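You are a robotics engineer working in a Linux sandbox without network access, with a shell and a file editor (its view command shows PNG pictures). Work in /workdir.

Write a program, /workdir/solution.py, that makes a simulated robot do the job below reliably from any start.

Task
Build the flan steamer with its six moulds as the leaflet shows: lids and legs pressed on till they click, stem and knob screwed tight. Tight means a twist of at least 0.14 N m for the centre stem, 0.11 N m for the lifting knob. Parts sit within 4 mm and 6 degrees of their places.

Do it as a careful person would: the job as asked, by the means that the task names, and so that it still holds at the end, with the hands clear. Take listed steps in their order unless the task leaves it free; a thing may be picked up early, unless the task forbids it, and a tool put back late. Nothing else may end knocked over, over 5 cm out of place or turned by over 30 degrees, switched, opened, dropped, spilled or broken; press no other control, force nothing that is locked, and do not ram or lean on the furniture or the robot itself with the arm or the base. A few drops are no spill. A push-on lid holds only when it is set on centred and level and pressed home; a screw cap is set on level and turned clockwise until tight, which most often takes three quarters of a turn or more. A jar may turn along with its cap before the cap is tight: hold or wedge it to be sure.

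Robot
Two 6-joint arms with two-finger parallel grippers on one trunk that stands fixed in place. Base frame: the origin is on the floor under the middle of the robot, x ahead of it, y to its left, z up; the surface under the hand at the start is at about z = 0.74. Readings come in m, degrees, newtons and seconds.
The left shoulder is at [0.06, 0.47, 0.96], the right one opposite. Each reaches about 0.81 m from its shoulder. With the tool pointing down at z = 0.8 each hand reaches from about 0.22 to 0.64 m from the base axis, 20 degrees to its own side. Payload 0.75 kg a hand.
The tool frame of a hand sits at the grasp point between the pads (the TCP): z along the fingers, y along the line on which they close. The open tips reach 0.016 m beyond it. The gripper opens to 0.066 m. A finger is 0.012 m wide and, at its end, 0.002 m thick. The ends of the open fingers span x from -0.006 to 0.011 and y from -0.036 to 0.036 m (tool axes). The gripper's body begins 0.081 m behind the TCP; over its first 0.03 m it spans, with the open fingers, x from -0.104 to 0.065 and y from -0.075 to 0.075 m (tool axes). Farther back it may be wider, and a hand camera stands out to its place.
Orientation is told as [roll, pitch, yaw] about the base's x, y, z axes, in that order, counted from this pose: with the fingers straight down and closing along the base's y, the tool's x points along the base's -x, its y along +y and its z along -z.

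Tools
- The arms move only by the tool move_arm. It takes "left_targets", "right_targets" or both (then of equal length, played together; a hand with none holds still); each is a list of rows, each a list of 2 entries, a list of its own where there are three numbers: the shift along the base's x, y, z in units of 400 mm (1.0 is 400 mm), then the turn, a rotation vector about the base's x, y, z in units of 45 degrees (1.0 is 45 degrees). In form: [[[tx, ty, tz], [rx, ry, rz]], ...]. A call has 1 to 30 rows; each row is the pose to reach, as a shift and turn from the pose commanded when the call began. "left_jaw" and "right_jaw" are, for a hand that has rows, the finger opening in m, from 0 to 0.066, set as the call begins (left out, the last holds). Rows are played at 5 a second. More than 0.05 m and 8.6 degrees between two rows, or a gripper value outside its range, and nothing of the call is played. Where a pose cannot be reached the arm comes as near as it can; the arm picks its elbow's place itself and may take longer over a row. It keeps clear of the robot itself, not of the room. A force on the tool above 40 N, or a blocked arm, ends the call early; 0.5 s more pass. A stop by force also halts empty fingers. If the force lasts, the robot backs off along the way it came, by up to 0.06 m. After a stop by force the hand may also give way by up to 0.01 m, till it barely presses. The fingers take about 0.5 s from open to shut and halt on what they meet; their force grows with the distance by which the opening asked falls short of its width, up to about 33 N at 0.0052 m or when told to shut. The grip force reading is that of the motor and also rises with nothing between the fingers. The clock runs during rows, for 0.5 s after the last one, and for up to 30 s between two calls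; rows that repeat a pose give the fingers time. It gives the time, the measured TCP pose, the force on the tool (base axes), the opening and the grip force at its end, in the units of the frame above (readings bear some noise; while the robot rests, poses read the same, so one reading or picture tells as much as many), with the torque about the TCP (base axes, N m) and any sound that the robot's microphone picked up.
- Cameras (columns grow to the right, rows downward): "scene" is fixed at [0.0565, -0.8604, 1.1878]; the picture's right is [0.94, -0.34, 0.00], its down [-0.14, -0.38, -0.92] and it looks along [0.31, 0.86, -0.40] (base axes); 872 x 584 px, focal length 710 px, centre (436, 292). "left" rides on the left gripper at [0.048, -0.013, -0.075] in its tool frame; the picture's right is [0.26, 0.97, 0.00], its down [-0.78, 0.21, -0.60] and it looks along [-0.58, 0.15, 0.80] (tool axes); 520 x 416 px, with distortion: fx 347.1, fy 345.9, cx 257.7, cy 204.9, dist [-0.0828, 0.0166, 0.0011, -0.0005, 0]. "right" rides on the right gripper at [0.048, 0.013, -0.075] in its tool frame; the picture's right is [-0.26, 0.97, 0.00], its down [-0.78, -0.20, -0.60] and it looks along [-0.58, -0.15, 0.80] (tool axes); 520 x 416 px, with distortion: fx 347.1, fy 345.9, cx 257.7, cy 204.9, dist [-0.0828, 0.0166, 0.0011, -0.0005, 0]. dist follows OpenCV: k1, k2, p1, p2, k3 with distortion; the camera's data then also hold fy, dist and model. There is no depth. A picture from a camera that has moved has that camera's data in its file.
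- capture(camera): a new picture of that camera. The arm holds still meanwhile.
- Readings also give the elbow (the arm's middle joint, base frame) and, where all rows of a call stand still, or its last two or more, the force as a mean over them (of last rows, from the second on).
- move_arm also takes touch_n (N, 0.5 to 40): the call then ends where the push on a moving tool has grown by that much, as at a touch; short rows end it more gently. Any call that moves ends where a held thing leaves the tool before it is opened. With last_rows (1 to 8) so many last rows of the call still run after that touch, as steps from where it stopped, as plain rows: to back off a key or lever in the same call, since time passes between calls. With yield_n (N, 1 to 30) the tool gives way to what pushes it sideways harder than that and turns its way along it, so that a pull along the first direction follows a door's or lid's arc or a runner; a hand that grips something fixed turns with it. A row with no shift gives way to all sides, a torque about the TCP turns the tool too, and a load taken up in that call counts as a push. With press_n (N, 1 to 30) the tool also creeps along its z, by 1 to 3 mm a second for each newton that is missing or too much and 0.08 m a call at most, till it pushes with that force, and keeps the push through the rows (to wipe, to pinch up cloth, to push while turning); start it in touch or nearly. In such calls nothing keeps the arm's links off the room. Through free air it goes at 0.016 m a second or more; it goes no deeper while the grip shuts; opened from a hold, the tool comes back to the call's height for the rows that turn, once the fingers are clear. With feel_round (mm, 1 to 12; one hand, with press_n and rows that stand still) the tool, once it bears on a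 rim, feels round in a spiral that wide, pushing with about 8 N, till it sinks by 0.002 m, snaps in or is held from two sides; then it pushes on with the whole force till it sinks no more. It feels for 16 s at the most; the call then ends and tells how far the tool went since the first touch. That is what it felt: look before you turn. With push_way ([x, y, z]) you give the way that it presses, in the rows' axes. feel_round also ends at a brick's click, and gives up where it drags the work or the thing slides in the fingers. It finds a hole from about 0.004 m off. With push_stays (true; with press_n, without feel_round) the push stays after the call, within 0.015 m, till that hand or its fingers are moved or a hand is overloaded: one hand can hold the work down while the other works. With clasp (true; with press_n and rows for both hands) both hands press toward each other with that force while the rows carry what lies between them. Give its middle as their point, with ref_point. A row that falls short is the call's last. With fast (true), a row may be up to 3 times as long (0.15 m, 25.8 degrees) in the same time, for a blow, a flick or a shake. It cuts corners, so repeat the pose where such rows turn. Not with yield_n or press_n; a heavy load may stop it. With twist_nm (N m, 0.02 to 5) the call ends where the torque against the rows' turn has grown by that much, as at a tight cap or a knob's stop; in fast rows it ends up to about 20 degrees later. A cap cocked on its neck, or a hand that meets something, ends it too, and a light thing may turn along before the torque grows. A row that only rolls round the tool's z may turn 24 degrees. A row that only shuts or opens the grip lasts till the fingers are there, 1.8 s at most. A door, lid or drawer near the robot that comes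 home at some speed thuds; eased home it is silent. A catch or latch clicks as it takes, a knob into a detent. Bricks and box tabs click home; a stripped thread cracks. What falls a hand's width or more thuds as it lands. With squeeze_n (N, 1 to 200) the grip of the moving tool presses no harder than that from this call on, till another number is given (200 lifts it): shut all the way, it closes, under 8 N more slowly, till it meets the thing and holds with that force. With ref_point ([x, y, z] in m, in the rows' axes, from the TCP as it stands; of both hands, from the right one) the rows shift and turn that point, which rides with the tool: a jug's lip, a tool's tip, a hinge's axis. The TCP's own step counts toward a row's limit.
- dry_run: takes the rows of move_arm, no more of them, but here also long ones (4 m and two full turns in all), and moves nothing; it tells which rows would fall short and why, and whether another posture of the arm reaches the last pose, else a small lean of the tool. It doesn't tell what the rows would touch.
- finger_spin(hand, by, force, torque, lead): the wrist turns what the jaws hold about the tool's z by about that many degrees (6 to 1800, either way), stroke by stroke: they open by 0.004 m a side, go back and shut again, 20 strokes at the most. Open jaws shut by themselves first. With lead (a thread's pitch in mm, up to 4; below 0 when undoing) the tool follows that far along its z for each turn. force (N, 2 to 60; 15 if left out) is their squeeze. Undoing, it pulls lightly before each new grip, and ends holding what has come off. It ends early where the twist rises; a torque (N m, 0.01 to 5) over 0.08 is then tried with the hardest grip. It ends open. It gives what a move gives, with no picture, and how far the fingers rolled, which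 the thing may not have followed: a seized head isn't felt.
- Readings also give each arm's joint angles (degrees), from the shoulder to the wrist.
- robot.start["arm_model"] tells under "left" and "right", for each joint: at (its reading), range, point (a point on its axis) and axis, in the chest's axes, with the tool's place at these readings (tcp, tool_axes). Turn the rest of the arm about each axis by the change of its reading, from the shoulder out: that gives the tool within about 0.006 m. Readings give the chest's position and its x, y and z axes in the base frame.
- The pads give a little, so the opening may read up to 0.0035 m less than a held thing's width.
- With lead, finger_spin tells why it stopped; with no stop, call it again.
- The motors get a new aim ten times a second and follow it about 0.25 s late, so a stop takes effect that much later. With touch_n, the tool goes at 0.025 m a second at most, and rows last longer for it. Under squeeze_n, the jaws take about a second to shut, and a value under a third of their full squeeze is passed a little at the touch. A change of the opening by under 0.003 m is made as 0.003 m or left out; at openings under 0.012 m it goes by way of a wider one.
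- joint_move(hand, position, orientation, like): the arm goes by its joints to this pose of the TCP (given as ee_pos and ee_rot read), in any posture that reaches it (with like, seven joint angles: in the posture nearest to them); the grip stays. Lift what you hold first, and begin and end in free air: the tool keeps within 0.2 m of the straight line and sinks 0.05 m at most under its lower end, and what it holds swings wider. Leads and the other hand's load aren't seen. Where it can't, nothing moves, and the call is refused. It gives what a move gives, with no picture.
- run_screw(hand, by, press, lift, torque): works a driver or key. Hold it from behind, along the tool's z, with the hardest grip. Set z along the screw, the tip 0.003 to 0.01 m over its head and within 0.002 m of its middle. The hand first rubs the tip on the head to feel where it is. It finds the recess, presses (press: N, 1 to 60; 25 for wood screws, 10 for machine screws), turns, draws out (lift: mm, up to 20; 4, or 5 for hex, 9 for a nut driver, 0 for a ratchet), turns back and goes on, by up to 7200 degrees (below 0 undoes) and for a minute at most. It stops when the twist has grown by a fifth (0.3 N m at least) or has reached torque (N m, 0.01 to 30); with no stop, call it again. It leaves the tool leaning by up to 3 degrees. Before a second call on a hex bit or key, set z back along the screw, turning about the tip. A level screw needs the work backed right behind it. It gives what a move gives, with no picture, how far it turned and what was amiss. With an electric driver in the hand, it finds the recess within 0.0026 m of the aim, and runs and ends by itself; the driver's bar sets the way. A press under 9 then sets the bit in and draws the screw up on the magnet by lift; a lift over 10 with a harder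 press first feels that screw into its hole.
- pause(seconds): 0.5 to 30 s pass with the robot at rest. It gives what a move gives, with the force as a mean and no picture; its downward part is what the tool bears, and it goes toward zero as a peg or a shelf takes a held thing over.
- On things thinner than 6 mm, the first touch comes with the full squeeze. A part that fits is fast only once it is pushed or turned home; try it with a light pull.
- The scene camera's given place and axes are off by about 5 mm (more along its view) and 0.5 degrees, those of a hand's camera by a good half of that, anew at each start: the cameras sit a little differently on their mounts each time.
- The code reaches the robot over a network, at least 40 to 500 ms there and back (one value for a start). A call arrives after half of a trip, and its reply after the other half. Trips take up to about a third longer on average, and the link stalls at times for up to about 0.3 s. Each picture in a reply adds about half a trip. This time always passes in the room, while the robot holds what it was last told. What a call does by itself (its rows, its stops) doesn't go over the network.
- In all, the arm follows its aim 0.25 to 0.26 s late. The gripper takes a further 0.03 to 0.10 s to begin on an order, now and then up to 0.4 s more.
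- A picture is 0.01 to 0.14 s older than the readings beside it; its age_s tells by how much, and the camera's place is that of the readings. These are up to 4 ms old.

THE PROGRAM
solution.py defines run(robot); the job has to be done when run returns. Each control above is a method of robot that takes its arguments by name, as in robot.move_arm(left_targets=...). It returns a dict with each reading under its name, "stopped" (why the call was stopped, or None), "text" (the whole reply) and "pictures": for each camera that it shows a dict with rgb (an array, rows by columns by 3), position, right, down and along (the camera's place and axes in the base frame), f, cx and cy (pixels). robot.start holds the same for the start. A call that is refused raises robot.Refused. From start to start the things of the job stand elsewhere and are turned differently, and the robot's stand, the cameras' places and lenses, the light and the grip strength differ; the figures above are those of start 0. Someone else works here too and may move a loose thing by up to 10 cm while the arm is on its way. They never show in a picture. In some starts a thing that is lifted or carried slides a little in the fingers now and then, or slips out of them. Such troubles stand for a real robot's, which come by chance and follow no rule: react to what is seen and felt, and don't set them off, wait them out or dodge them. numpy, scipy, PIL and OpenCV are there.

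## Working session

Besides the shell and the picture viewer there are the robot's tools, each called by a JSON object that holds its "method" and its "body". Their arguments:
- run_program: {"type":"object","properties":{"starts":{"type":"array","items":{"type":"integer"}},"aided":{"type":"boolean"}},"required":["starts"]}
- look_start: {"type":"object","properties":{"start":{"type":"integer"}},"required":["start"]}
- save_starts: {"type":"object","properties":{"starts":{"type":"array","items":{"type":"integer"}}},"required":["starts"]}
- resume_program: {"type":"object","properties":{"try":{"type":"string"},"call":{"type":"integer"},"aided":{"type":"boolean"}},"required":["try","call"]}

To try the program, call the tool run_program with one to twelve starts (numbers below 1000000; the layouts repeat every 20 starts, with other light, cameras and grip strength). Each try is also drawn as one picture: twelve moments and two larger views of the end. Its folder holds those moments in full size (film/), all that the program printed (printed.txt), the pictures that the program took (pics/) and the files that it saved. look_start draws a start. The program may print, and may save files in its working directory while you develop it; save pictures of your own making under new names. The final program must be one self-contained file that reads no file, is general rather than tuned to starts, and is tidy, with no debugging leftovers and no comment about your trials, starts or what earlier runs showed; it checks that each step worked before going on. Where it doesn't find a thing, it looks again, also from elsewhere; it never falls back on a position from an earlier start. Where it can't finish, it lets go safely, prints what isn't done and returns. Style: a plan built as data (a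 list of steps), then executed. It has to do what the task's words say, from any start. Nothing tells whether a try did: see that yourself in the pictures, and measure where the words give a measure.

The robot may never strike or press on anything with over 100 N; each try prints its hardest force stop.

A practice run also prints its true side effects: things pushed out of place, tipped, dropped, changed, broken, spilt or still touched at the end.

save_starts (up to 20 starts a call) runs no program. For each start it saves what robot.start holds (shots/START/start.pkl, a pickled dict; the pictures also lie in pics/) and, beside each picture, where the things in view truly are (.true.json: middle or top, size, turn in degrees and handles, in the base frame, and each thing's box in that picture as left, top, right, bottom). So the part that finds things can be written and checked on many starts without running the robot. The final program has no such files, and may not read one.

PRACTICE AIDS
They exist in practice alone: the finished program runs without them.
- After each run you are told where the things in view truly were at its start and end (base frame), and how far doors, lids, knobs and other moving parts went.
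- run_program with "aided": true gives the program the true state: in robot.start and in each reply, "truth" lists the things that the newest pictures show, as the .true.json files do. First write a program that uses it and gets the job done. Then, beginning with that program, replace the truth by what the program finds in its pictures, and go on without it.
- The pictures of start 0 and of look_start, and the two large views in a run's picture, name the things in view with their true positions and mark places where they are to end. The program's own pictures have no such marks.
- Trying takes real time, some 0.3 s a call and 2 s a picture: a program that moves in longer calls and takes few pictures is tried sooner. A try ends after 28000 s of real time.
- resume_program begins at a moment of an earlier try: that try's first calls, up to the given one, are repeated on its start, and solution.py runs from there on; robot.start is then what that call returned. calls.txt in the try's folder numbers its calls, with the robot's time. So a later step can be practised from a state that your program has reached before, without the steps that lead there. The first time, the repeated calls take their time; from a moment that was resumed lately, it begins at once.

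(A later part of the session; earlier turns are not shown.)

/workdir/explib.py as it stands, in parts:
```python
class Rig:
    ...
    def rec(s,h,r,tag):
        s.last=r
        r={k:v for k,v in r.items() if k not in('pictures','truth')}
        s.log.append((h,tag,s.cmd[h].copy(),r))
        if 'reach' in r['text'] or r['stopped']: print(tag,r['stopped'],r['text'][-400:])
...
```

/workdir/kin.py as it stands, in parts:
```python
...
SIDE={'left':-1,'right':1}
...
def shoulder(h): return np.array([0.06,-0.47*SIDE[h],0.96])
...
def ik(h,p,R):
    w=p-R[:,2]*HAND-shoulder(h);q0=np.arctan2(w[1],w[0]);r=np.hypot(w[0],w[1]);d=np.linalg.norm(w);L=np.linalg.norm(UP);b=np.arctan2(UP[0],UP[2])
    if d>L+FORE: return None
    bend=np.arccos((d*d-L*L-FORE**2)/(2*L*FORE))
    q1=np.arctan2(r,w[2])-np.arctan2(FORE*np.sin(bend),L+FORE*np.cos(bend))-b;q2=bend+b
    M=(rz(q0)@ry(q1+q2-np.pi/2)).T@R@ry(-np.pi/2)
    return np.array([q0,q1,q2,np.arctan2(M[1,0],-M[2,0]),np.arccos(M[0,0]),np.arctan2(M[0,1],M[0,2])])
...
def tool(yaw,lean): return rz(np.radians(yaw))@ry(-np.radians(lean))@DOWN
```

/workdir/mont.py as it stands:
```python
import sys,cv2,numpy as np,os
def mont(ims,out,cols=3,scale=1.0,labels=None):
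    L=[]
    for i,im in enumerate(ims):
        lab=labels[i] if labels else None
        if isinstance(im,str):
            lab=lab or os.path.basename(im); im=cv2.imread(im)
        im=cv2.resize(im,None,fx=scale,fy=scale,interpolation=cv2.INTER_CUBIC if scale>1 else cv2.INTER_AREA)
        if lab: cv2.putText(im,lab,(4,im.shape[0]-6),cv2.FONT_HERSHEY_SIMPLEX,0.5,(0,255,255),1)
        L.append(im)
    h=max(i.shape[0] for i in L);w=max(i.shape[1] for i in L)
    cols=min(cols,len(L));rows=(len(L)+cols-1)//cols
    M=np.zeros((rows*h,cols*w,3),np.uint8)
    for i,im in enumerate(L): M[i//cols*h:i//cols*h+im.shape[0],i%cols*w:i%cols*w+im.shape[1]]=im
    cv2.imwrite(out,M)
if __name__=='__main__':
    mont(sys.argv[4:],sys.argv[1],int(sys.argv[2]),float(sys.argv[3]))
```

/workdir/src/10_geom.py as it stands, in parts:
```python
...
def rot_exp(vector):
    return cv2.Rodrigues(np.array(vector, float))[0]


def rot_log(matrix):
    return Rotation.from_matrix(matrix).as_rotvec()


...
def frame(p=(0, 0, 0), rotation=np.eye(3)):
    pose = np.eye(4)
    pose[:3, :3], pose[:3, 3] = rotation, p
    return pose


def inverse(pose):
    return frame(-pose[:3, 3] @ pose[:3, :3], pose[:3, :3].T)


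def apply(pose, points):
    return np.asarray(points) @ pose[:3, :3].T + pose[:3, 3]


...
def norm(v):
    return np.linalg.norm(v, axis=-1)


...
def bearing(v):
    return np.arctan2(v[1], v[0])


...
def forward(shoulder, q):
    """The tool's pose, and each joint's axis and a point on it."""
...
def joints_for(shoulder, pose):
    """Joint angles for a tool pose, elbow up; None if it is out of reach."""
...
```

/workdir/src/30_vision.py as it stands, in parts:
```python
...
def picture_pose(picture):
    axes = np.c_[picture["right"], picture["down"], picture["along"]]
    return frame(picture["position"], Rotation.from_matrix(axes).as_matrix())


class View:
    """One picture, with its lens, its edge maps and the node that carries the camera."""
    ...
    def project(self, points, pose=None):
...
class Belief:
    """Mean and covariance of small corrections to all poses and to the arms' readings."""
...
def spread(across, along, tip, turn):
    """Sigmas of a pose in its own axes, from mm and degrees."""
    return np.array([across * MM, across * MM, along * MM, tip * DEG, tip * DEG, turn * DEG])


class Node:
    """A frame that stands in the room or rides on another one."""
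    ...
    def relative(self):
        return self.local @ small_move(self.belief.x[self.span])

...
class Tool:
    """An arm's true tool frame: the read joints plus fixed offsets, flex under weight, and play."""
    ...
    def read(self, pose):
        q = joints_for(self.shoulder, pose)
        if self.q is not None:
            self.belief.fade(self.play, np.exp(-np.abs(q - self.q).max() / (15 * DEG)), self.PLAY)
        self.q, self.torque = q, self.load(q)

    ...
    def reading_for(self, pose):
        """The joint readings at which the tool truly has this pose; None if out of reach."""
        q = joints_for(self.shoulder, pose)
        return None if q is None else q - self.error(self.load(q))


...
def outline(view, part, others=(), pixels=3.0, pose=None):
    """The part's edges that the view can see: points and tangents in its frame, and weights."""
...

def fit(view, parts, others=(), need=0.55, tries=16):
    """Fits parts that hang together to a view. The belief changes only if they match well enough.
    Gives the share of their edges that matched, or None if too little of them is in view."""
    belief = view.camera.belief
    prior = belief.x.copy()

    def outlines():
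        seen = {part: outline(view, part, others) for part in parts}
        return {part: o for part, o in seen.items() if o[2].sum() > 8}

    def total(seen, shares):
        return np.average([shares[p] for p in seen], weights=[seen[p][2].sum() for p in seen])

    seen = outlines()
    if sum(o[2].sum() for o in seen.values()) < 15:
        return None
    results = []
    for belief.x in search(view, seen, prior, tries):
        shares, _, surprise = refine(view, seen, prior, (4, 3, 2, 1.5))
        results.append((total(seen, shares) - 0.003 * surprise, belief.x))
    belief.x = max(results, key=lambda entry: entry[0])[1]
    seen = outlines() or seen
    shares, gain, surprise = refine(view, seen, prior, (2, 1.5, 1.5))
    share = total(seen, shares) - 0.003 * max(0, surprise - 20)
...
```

```bash
cd /workdir
python3 - <<'EOF'
s=open('src/20_shapes.py').read()
s+='''# Corners of the near and the far finger as the right camera sees them, in mm from the pad's plane:
# the first four are its outline round the tip, the rest its mount.
FINGERS = MM * np.array([
    [(15.7, 14.3, -16.1), (9.2, 0.1, 16.6), (-1.5, 0.2, 17.2), (-20.6, 5.3, -41.4),
     (24, 8, -39), (26, 30, -40), (16, 36, -53), (-10, 30, -60), (-22, 4, -60)],
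    [(15.3, -13.3, -15.3), (8.8, 0.4, 16.5), (-1.7, 0.1, 17.1), (-17.8, -3.3, -35.2),
     (20, -1, -35), (22, -32, -33), (17, -40, -42), (-10, -30, -70), (-22, -2, -70)]])
PAD_MIDDLE = 3 * MM
TIP = 17 * MM


'''
open('src/20_shapes.py','w').write(s)
s=open('src/30_vision.py').read()
s=s.replace('''def fit(view, parts, others=(), need=0.55, tries=16):
    """Fits parts that hang together to a view. The belief changes only if they match well enough.
    Gives the share of their edges that matched, or None if too little of them is in view."""
    belief = view.camera.belief
    prior = belief.x.copy()

    def outlines():
        seen = {part: outline(view, part, others) for part in parts}
        return {part: o for part, o in seen.items() if o[2].sum() > 8}

''','''def fit(view, parts, others=(), need=0.55, tries=16):
    """Fits parts that hang together to a view; see fit_outlines."""
    def outlines():
        seen = {part: outline(view, part, others) for part in parts}
        return {part: o for part, o in seen.items() if o[2].sum() > 8}

    return fit_outlines(view, outlines, need, tries)


def fit_outlines(view, outlines, need, tries):
    """Changes the belief only if the outlines match the view well enough.
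    Gives the share of them that matched, or None if too little of them is in view."""
    belief = view.camera.belief
    prior = belief.x.copy()

''')
open('src/30_vision.py','w').write(s)
EOF
cat > src/40_arm.py <<'EOF'
# ---------------------------------------------------------------- the arms

OPEN = 0.066


class Trouble(Exception):
    """A step did not go as planned."""


def read_pose(reply, hand):
    turn = Rotation.from_euler("xyz", reply[hand + "_ee_rot"], degrees=True).as_matrix()
    return frame(reply[hand + "_ee_pos"], turn @ FINGERS_DOWN)


def between(a, b, share, pivot=0.0):
    """A pose part of the way from a to b; the point pivot behind the TCP goes straight."""
    turn = rot_exp(share * rot_log(b[:3, :3] @ a[:3, :3].T)) @ a[:3, :3]
    start, end = apply(a, (0, 0, -pivot)), apply(b, (0, 0, -pivot))
    return frame(start + share * (end - start) + turn[:, 2] * pivot, turn)


def rows_needed(a, b, step, angle):
    turned = norm(rot_log(b[:3, :3] @ a[:3, :3].T))
    return max(1, int(np.ceil(max(norm(b[:3, 3] - a[:3, 3]) / step, turned / angle))))


class Arm:
    """Moves one hand to true poses, leading each joint by its friction and sag."""

    def __init__(self, robot, belief, hand):
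        start = robot.start
        self.robot, self.belief, self.hand = robot, belief, hand
        self.shoulder = np.array(start["arm_model"][hand]["point"][1]) + start["chest position"]
        self.tool = Tool(belief, self.shoulder)
        self.aim = read_pose(start, hand)
        self.mount = inverse(self.aim) @ picture_pose(start["pictures"][hand])
        self.camera = Node(belief, self.tool, self.mount, spread(2.5, 3.0, 0.25, 0.25))
        self.lead_trim = np.zeros((2, 6))
        self.note(start)

    def note(self, reply):
        self.reply = reply
        self.width = reply[self.hand + "_grip_width"]
        self.force = np.array(reply[self.hand + "_force"])
        self.tool.read(read_pose(reply, self.hand))

    def pose(self):
        return self.tool.pose()

    def heading(self, point):
        return bearing(point - self.shoulder)

    def lead(self, q):
        """How far the aim must be from each joint for it to move down (row 0) or up (row 1)."""
        load = self.tool.load(q)
        return self.lead_trim + DEG * np.array([[-0.17, -0.25 - 2.4 * load[1], -0.1 - 2.0 * load[2], -0.2, -0.15, -0.2],
                                                [0.17, -0.25, 0.1, 0.2, 0.25, 0.2]])

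    def joint_aim(self):
        return joints_for(self.shoulder, self.aim)

    def take_aim(self, pose=None):
        """Gives the arm an absolute aim, so that the aim is known again."""
        pose = forward(self.shoulder, self.tool.q + self.lead(self.tool.q).mean(0))[0] if pose is None else pose
        angles = Rotation.from_matrix(pose[:3, :3] @ FINGERS_DOWN).as_euler("xyz", degrees=True)
        self.note(self.robot.joint_move(hand=self.hand, position=pose[:3, 3].tolist(), orientation=angles.tolist()))
        self.aim = pose

    def play(self, aims, jaw=None, **options):
        """Plays joint aims as rows. Gives False if the robot stopped early."""
        poses = [self.aim]
        for aim in aims:
            last, pose = poses[-1], forward(self.shoulder, aim)[0]
            n = rows_needed(last, pose, 0.048, 8.3 * DEG)
            poses += [between(last, pose, (k + 1) / n) for k in range(n)]
        if jaw is not None:
            options[self.hand + "_jaw"] = float(np.clip(jaw, 0, OPEN))
        for first in range(1, len(poses), 30):
            batch = poses[first:first + 30]
            options[self.hand + "_targets"] = [[((p - self.aim)[:3, 3] / 0.4).tolist(),
                                                (rot_log(p[:3, :3] @ self.aim[:3, :3].T) / (45 * DEG)).tolist()]
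                                               for p in batch]
            self.note(self.robot.move_arm(**options))
            self.aim = batch[-1]
            if self.reply["stopped"] or "out of reach" in self.reply["text"]:
                return False
        return True

    def follow(self, poses, rest=1, learn=True, **options):
        """Takes the tool through true poses, one a row."""
        path = [self.tool.q] + [self.tool.reading_for(pose) for pose in poses]
        if any(q is None for q in path):
            raise Trouble("a place is out of reach")
        aims, bias, way = [], self.joint_aim() - self.tool.q, np.zeros(6)
        for before, q in zip(path, path[1:]):
            low, high = self.lead(q)
            moving = np.abs(q - before) > 0.012 * DEG
            new = np.where(moving, np.where(q > before, high, low), np.clip(bias, low, high))
            if not aims and np.abs(new - bias).max() > 0.3 * DEG:
                aims.append(before + bias + 0.8 * (new - bias))
            step = q - before
            way = np.where(way * step > 0, way + step, np.where(moving, step, way))
            bias = new
            aims.append(q + bias)
        done = self.play(aims + aims[-1:] * rest, **options)
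        if done and learn:
            miss = np.clip(path[-1] - self.tool.q, -0.5 * DEG, 0.5 * DEG)
            went = (self.tool.q - path[0]) * way > 0
            self.lead_trim += 0.4 * miss * [way < -0.1 * DEG, way > 0.1 * DEG] * np.where(went, 1, 0.5)
        return done

    def go(self, pose, step=0.04, **options):
        """A straight move of the tool."""
        here = self.pose()
        n = rows_needed(here, pose, step, 7.5 * DEG)
        return self.follow([between(here, pose, (k + 1) / n) for k in range(n)], **options)

    def finger_corners(self):
        spans = np.array([[[0, self.width / 2, 0]], [[0, -self.width / 2, 0]]])
        return (FINGERS + spans) * (1, SIDE[self.hand], 1)

    def look(self, mask=True):
        """A new view from the hand's camera, without the fingers."""
        picture = self.robot.capture(camera=self.hand)["pictures"][self.hand]
        self.tool.read(picture_pose(picture) @ inverse(self.mount))
        view = View(picture, self.camera)
        for corners in self.finger_corners() if mask else ():
            outer = corners[0] + 0.6 * (corners[0] - corners[1])
            for piece in (np.vstack([corners[:4], outer, corners[-2:]]), corners[3:]):
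                hull = cv2.convexHull(view.project(piece, self.camera.relative()).round().astype(np.int32))
                cv2.fillConvexPoly(view.clear, hull, 0)
                cv2.polylines(view.clear, [hull], True, 0, 9)
        return view

    def fit_fingers(self, view):
        """Learns where the camera sits from the open fingers' outline in an unmasked view."""
        points, tangents = [], []
        for corners in self.finger_corners():
            for a, b, n in zip(corners, corners[1:], (30, 6, 40)):
                points.append(a + np.linspace(0.1, 0.9, n)[:, None] * (b - a))
                tangents.append(np.tile((b - a) / norm(b - a), (n, 1)))
        lines = np.vstack(points), np.vstack(tangents), np.ones(152)
        return fit_outlines(view, lambda: {self.tool: lines}, 0.7, 40)


EOF
cat > src/90_dev.py <<'EOF'
# ---------------------------------------------------------------- DEV ONLY
import pickle, time, traceback
class Recorder:
    def __init__(s, robot):
        s.robot=robot; s.start=robot.start; s.Refused=robot.Refused; s.log=[]; s.n=0
    def __getattr__(s, name):
        def call(**kw):
            r=getattr(s.robot,name)(**kw); s.n+=1
            q=dict(r); q['pictures']={c:{**p,'rgb':cv2.imencode('.webp',np.asarray(p['rgb']),[cv2.IMWRITE_WEBP_QUALITY,97])[1]} for c,p in r.get('pictures',{}).items()}
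            s.log.append((name,dict(kw),q))
            extra=[l for l in r['text'].split('\n') if not l.startswith(('t:','left_','right_','chest','taken')) and 'joints allow' not in l]
            if extra or r['stopped']: print('  #%d'%s.n,name,'STOP' if r['stopped'] else '',r['stopped'] or '',' | '.join(extra)[:300])
            return r
        return call
    def save(s):
        pickle.dump((s.start,s.log),open('rec.pkl','wb'))
np.set_printoptions(precision=2,suppress=True,linewidth=190)
def draw(view,parts,others=None,k=1,crop=None,flip=True):
    im=cv2.resize(np.ascontiguousarray(view.rgb[...,::-1]),None,fx=k,fy=k,interpolation=cv2.INTER_CUBIC);U=[]
    for c in cv2.findContours((view.clear<.5).astype(np.uint8),cv2.RETR_LIST,cv2.CHAIN_APPROX_SIMPLE)[0]: cv2.polylines(im,[(c*k).astype(np.int32)],True,(0,0,160))
    for p in parts:
        o=outline(view,p,parts if others is None else others,3.0)
        if len(o[0])==0: continue
        uv=(view.project(apply(p.pose(),o[0]))+.5)*k-.5;U.append(uv)
        for u in uv.round().astype(int):
            if 0<=u[0]<im.shape[1] and 0<=u[1]<im.shape[0]: im[u[1]:u[1]+1+(k>2),u[0]:u[0]+1+(k>2)]=(0,255,0)
    if crop and U:
        U=np.vstack(U);c=(U.min(0)+U.max(0))/2
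        im=cv2.getRectSubPix(im,crop,(float(round(c[0])),float(round(c[1]))))
    return im[::-1,::-1].copy() if flip else im
EOF
cat > dev.py <<'EOF'
import glob,pickle,sys,time,json
for f in sorted(glob.glob('/workdir/src/*.py')): exec(compile(open(f).read(),f,'exec'))
from mont import mont
def load(run):
    start,log=pickle.load(open(run+'/rec.pkl','rb'))
    for n,kw,r in log:
        for p in r['pictures'].values(): p['rgb']=cv2.imdecode(p['rgb'],1)
    return start,log
EOF
cat > a2.py <<'EOF'
from dev import *
import kin
X=[]
for run in('runs/004_start0','runs/005_start0'):
    L=pickle.load(open(run+'/log.pkl','rb'));prev={}
    for h,tag,c,r in L:
        t=Tool(Belief(),kin.shoulder(h));q=kin.ik(h,*kin.read_pose(r,h))
        if h in prev and tag=='view': X.append(np.r_[(q-prev[h])/DEG,(c-q)/DEG,t.load(q)])
        prev[h]=q
X=np.array(X)
for j in range(6):
    for s in(-1,1):
        m=X[:,j]*s>1.5;A=np.c_[np.ones(m.sum()),X[m,12+j]];y=X[m,6+j];k=np.linalg.lstsq(A,y,rcond=1e-4)[0]
        print(j,s,m.sum(),'fit',k,'sd %.2f'%np.std(y-A@k),'load',X[m,12+j].min().round(3),X[m,12+j].max().round(3))
EOF
python3 a2.py
```

```text
0 -1 21 fit [-0.08  0.  ] sd 0.10 load 0.0 0.0
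0 1 17 fit [0.22 0.  ] sd 0.10 load 0.0 0.0
1 -1 22 fit [-0.24 -2.49] sd 0.10 load 0.379 1.036
1 1 22 fit [ 0.23 -0.53] sd 0.20 load 0.417 1.127
2 -1 22 fit [-1.3   0.51] sd 0.35 load 0.403 0.522
2 1 27 fit [ 0.22 -0.34] sd 0.14 load 0.319 0.499
3 -1 26 fit [-0.19 -3.61] sd 0.18 load -0.013 0.032
3 1 14 fit [ 0.16 -7.22] sd 0.18 load -0.034 0.024
4 -1 25 fit [-0.14  1.16] sd 0.19 load -0.031 0.04
4 1 22 fit [ 0.42 -5.36] sd 0.22 load -0.04 0.017
5 -1 34 fit [-0.19 40.03] sd 0.20 load -0.002 0.001
5 1 15 fit [ 0.3  98.81] sd 0.27 load -0.001 0.0
```

```bash
cd /workdir; ls; wc -l src/*; cat src/10_geom.py src/20_shapes.py
```

```text
a1.py
a2.py
dev.py
exp.py
explib.py
g1.py
g2.py
g3.py
g4.py
g5.py
g6.py
g7.py
kin.py
mont.py
pics
runs
shots
solution.py
src
start0
tmp
vis0.py
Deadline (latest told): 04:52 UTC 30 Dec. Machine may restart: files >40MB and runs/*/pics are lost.
True vs read pose: constant joint offsets (up to 3.5deg, TCP pos err small) + small flex + camera mount (~3mm) explain to .5mm/.15deg -> self-calibrate with EKF.
DESIGN: src/*.py concatenated by build.sh. One EKF (arm offsets/flex/mount/play + 6dof parts, parent = world/hand/part), edge-model fitting. Move base near table edge first; lean tool outward about closing axis when out of reach; relay far moulds.
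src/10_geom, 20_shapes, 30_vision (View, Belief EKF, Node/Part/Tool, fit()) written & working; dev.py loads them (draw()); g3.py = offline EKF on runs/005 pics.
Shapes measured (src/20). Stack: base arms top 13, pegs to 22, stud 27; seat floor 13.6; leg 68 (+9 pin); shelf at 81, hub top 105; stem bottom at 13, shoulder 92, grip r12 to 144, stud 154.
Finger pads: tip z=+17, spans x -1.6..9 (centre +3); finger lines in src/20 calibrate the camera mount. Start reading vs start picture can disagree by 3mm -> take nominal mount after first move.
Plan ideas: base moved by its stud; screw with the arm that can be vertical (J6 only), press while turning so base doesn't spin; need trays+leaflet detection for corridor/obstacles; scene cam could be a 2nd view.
  134 src/10_geom.py
  114 src/20_shapes.py
  318 src/30_vision.py
  145 src/40_arm.py
   30 src/90_dev.py
  741 total
"""Builds the two-tier flan steamer with both arms.

The parts are found and followed by fitting their edges to the pictures. The same fit learns how
far the arms truly are from their readings. The job itself is the list PLAN at the end.
"""
import itertools

import cv2
import numpy as np
from scipy.spatial.transform import Rotation

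MM = 1e-3
DEG = np.pi / 180
UP = np.array([0.0, 0.0, 1.0])
TABLE_Z = 0.74
TRAY_Z = 0.744


# ---------------------------------------------------------------- frames

def rot_x(a):
    c, s = np.cos(a), np.sin(a)
    return np.array([[1, 0, 0], [0, c, -s], [0, s, c]])


def rot_y(a):
    c, s = np.cos(a), np.sin(a)
    return np.array([[c, 0, s], [0, 1, 0], [-s, 0, c]])


def rot_z(a):
    c, s = np.cos(a), np.sin(a)
    return np.array([[c, -s, 0], [s, c, 0], [0, 0, 1]])


def rot_exp(vector):
    return cv2.Rodrigues(np.array(vector, float))[0]


def rot_log(matrix):
    return Rotation.from_matrix(matrix).as_rotvec()


def turn_onto(a, b):
    """The smallest rotation that takes direction a to direction b."""
    axis = np.cross(a, b)
    return rot_exp(axis / (norm(axis) + 1e-12) * np.arctan2(norm(axis), a @ b))


def frame(p=(0, 0, 0), rotation=np.eye(3)):
    pose = np.eye(4)
    pose[:3, :3], pose[:3, 3] = rotation, p
    return pose


def inverse(pose):
    return frame(-pose[:3, 3] @ pose[:3, :3], pose[:3, :3].T)


def apply(pose, points):
    return np.asarray(points) @ pose[:3, :3].T + pose[:3, 3]


def shifted(pose, by):
    return frame(by) @ pose


def norm(v):
    return np.linalg.norm(v, axis=-1)


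def wrap(angle, period=2 * np.pi):
    return (angle + period / 2) % period - period / 2


def bearing(v):
    return np.arctan2(v[1], v[0])


def tilt(pose):
    return np.arccos(np.clip(pose[2, 2], -1, 1))


def twists(pose):
    """Twists about the base origin for shifts along and turns about a frame's own axes."""
    axes = pose[:3, :3]
    return np.block([[axes, np.cross(pose[:3, 3], axes.T).T], [np.zeros((3, 3)), axes]])


def small_move(x):
    return frame(x[:3], rot_exp(x[3:]))


# ---------------------------------------------------------------- arm geometry

SIDE = {"left": -1, "right": 1}
UPPER_ARM = np.array([0.05955, 0.0, 0.3])
FOREARM = 0.3
HAND = 0.1997
FINGERS_DOWN = np.diag([-1.0, 1.0, -1.0])


def tool_axes(yaw, lean=0.0):
    """Fingers down, closing level, camera looking along yaw; lean swings the tips that way."""
    return rot_z(yaw) @ rot_y(-lean) @ FINGERS_DOWN


def forward(shoulder, q):
    """The tool's pose, and each joint's axis and a point on it."""
    waist = rot_z(q[0])
    elbow = shoulder + waist @ rot_y(q[1]) @ UPPER_ARM
    fore = waist @ rot_y(q[1] + q[2] - np.pi / 2) @ rot_x(q[3])
    wrist = elbow + fore[:, 0] * FOREARM
    hand = fore @ rot_y(q[4]) @ rot_x(q[5])
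    axes = np.array([UP, waist[:, 1], waist[:, 1], fore[:, 0], fore[:, 1], hand[:, 0]])
    points = np.array([shoulder, shoulder, elbow, wrist, wrist, wrist])
    return frame(wrist + hand[:, 0] * HAND, hand @ rot_y(np.pi / 2)), axes, points


def joints_for(shoulder, pose):
    """Joint angles for a tool pose, elbow up; None if it is out of reach."""
    wrist = pose[:3, 3] - pose[:3, 2] * HAND - shoulder
    upper, crook = norm(UPPER_ARM), np.arctan2(UPPER_ARM[0], UPPER_ARM[2])
    cosine = (wrist @ wrist - upper ** 2 - FOREARM ** 2) / (2 * upper * FOREARM)
    if abs(cosine) > 1:
        return None
    bend = np.arccos(cosine)
    rise = np.arctan2(FOREARM * np.sin(bend), upper + FOREARM * cosine)
    q = [bearing(wrist), np.arctan2(norm(wrist[:2]), wrist[2]) - rise - crook, bend + crook]
    m = (rot_z(q[0]) @ rot_y(q[1] + q[2] - np.pi / 2)).T @ pose[:3, :3] @ rot_y(-np.pi / 2)
    return np.array(q + [np.arctan2(m[1, 0], -m[2, 0]), np.arccos(np.clip(m[0, 0], -1, 1)),
                         np.arctan2(m[0, 1], m[0, 2])])


# ---------------------------------------------------------------- shapes of the parts

class Shape:
    """A part made of turned bodies and flat bars, given in mm with the origin under its middle.

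    A body is (x, y, profile). The profile runs from the bottom up the outside and down the inside
    as (radius, height, weight); the weight says how well that corner shows as an edge.
    A bar is (bearing, from radius, to radius, half width, bottom, top). An octagon is (radius, height).
    """

    def __init__(self, bodies, bars=(), octagons=()):
        self.octagons = MM * np.array(octagons)
        self.circles = np.array([(x * MM, y * MM, r * MM, z * MM, w)
                                 for x, y, profile in bodies for r, z, w in profile if w])
        self.bands = MM * np.array([(x, y, a[0], a[1], b[0], b[1] + 0.01 * (a[1] == b[1]))
                                    for x, y, profile in bodies for a, b in zip(profile, profile[1:])])
        self.bars = [(rot_z(bar[0]), *(MM * np.array(bar[1:]))) for bar in bars]
        self.radius = (norm(self.bands[:, :2]) + self.bands[:, [2, 4]].max(1)).max()
        self.height = self.bands[:, [3, 5]].max()

    def edges(self, eye, step):
        """Points, tangents and weights of the edges seen from eye, hidden ones included."""
        found = []

        def add_line(a, b, weight):
            n = max(2, int(norm(b - a) / step))
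            along = (np.arange(n)[:, None] + 0.5) / n
            found.append((a + along * (b - a), np.tile((b - a) / norm(b - a), (n, 1)), np.full(n, weight)))

        for x, y, r, z, weight in self.circles:
            n = max(10, int(2 * np.pi * r / step))
            a = np.arange(n) * 2 * np.pi / n
            found.append((np.c_[x + r * np.cos(a), y + r * np.sin(a), np.full(n, z)],
                          np.c_[-np.sin(a), np.cos(a), np.zeros(n)], np.full(n, weight)))
        for x, y, r0, z0, r1, z1 in self.bands:
            if z1 - z0 < 4 * MM:
                continue
            cosine = (r0 + (r1 - r0) * (eye[2] - z0) / (z1 - z0)) / norm(eye[:2] - (x, y))
            for sign in (-1, 1) if abs(cosine) < 0.97 else ():
                out = rot_z(bearing(eye[:2] - (x, y)) + sign * np.arccos(cosine))[:, 0]
                add_line((x, y, z0) + out * r0, (x, y, z1) + out * r1, 1.0)
        for turn, start, end, half, _, top in self.bars:
            for y in (-half, half):
                add_line(turn @ (start, y, top), turn @ (end, y, top), 1.0)
        for (r, z), k in itertools.product(self.octagons, range(8)):
            add_line(rot_z((k - 0.5) * 45 * DEG) @ (r, 0, z), rot_z((k + 0.5) * 45 * DEG) @ (r, 0, z), 1.0)
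        return [np.concatenate(column) for column in zip(*found)]

    def hides(self, points, eye, skip=0.8 * MM):
        """Which of the points this part hides from eye."""
        ray = eye - points
        ray /= norm(ray)[:, None]
        ray[np.abs(ray[:, 2]) < 1e-6, 2] = 1e-6
        x, y, r0, z0, r1, z1 = self.bands.T[:, :, None]
        t0, t1 = (z0 - points[:, 2]) / ray[:, 2], (z1 - points[:, 2]) / ray[:, 2]
        near, far = np.maximum(np.minimum(t0, t1), skip), np.maximum(t0, t1)
        slope = (r1 - r0) / (z1 - z0)
        dx, dy, r, dr = points[:, 0] - x, points[:, 1] - y, r0 + slope * (points[:, 2] - z0), slope * ray[:, 2]
        a = ray[:, 0] ** 2 + ray[:, 1] ** 2 - dr ** 2 + 1e-12
        b = dx * ray[:, 0] + dy * ray[:, 1] - r * dr
        gaps = np.array([np.hypot(dx + t * ray[:, 0], dy + t * ray[:, 1]) - (r + t * dr)
                         for t in (near, far, np.clip(-b / a, near, far))])
        hidden = ((far > near) & (gaps.min(0) < -0.02 * MM) & (gaps.max(0) > -0.02 * MM)).any(0)
        for turn, _, end, half, bottom, top in self.bars:
            for z in (bottom, top):
                t = (z - points[:, 2]) / ray[:, 2]
                hit = (points + t[:, None] * ray) @ turn
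                hidden |= (t > skip) & (hit[:, 0] > 0) & (hit[:, 0] < end) & (np.abs(hit[:, 1]) < half)
        return hidden


SPOKES = [k * 120 * DEG for k in range(3)]
PEGS = [rot_z(a) @ (68, 0, 0) for a in SPOKES]
SEATS = [rot_z(a) @ (-52, 0, 0) for a in SPOKES]


def spider(z, hub, spoke_end):
    """The base or the shelf: three seats and three spokes whose underside lies at z."""
    seat = [(0, z, 0), (26, z, 0.4), (26.1, z + 10, 1), (24, z + 10, 0), (23, z + 9, 0.4),
            (23, z + 3.6, 0.7), (0, z + 3.6, 0)]
    bodies = [(0, 0, hub)] + [(*p[:2], spoke_end) for p in PEGS] + [(*p[:2], seat) for p in SEATS]
    bars = [(a, 13, 60, 5, z, z + 3) for a in SPOKES] + [(a + np.pi, 13, 26, 5, z, z + 3) for a in SPOKES]
    return Shape(bodies, bars)


SHAPES = {
    "base": spider(10, [(0, 10, 0), (12, 10, 0), (12, 13, 0), (2.9, 13, 0.6), (2.9, 26, 0), (2, 27, 0.3), (0, 27, 0)],
                   [(0, 0, 0), (7.8, 0, 0), (7.8, 10, 0), (9, 10, 0), (9.1, 13, 1), (2.9, 13, 0.6), (2.9, 21, 0.3),
                    (2, 22, 0), (0, 22, 0)]),
    "shelf": spider(0, [(6.5, 0, 0), (11, 0, 0), (11, 3, 0.3), (11, 24, 1), (8, 24, 0), (6.5, 22.6, 0.7), (6.5, 0, 0)],
                    [(3.5, 0, 0), (9, 0, 0.5), (9, 6, 1), (5, 6, 0.4), (3.5, 4.3, 0.6), (3.5, 0, 0)]),
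    "mould": Shape([(0, 0, [(0, 0, 0), (20, 0, 0), (21.7, 3, 0.4), (27, 35, 0), (27.1, 42, 1), (24.2, 42, 1),
                            (19.2, 4.5, 0.4), (0, 4.5, 0)])]),
    "lid": Shape([(0, 0, [(0, 0, 0), (30.5, 0, 0.8), (30.5, 8, 1), (8.5, 10, 0.5), (9, 20.5, 0.6), (7.5, 22, 0),
                          (0, 22, 0)])]),
    "leg": Shape([(0, 0, [(0, 0, 0), (7, 0, 1), (7, 68, 1), (2.9, 68, 0.4), (2.9, 76, 0.3), (2, 77, 0), (0, 77, 0)])]),
    "stem": Shape([(0, 0, [(0, 0, 0), (6, 0, 1), (6, 92, 0), (11.8, 92, 1), (11.8, 144, 1), (2.8, 144, 0.4),
                           (2.8, 154, 0.3), (0, 154, 0)])]),
    "knob": Shape([(0, 0, [(0, 0, 0), (10.5, 0, 0.5), (10.5, 14.5, 0), (18.4, 14.5, 0), (18.4, 18, 0), (18.4, 21, 0),
                           (18.4, 24, 0), (0, 28, 0)])], octagons=[(20, 14.5), (20, 24)]),
}


# Corners of the near and the far finger as the right camera sees them, in mm from the pad's plane:
# the first four are its outline round the tip, the rest its mount.
FINGERS = MM * np.array([
    [(15.7, 14.3, -16.1), (9.2, 0.1, 16.6), (-1.5, 0.2, 17.2), (-20.6, 5.3, -41.4),
     (24, 8, -39), (26, 30, -40), (16, 36, -53), (-10, 30, -60), (-22, 4, -60)],
    [(15.3, -13.3, -15.3), (8.8, 0.4, 16.5), (-1.7, 0.1, 17.1), (-17.8, -3.3, -35.2),
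     (20, -1, -35), (22, -32, -33), (17, -40, -42), (-10, -30, -70), (-22, -2, -70)]])
PAD_MIDDLE = 3 * MM
TIP = 17 * MM
```

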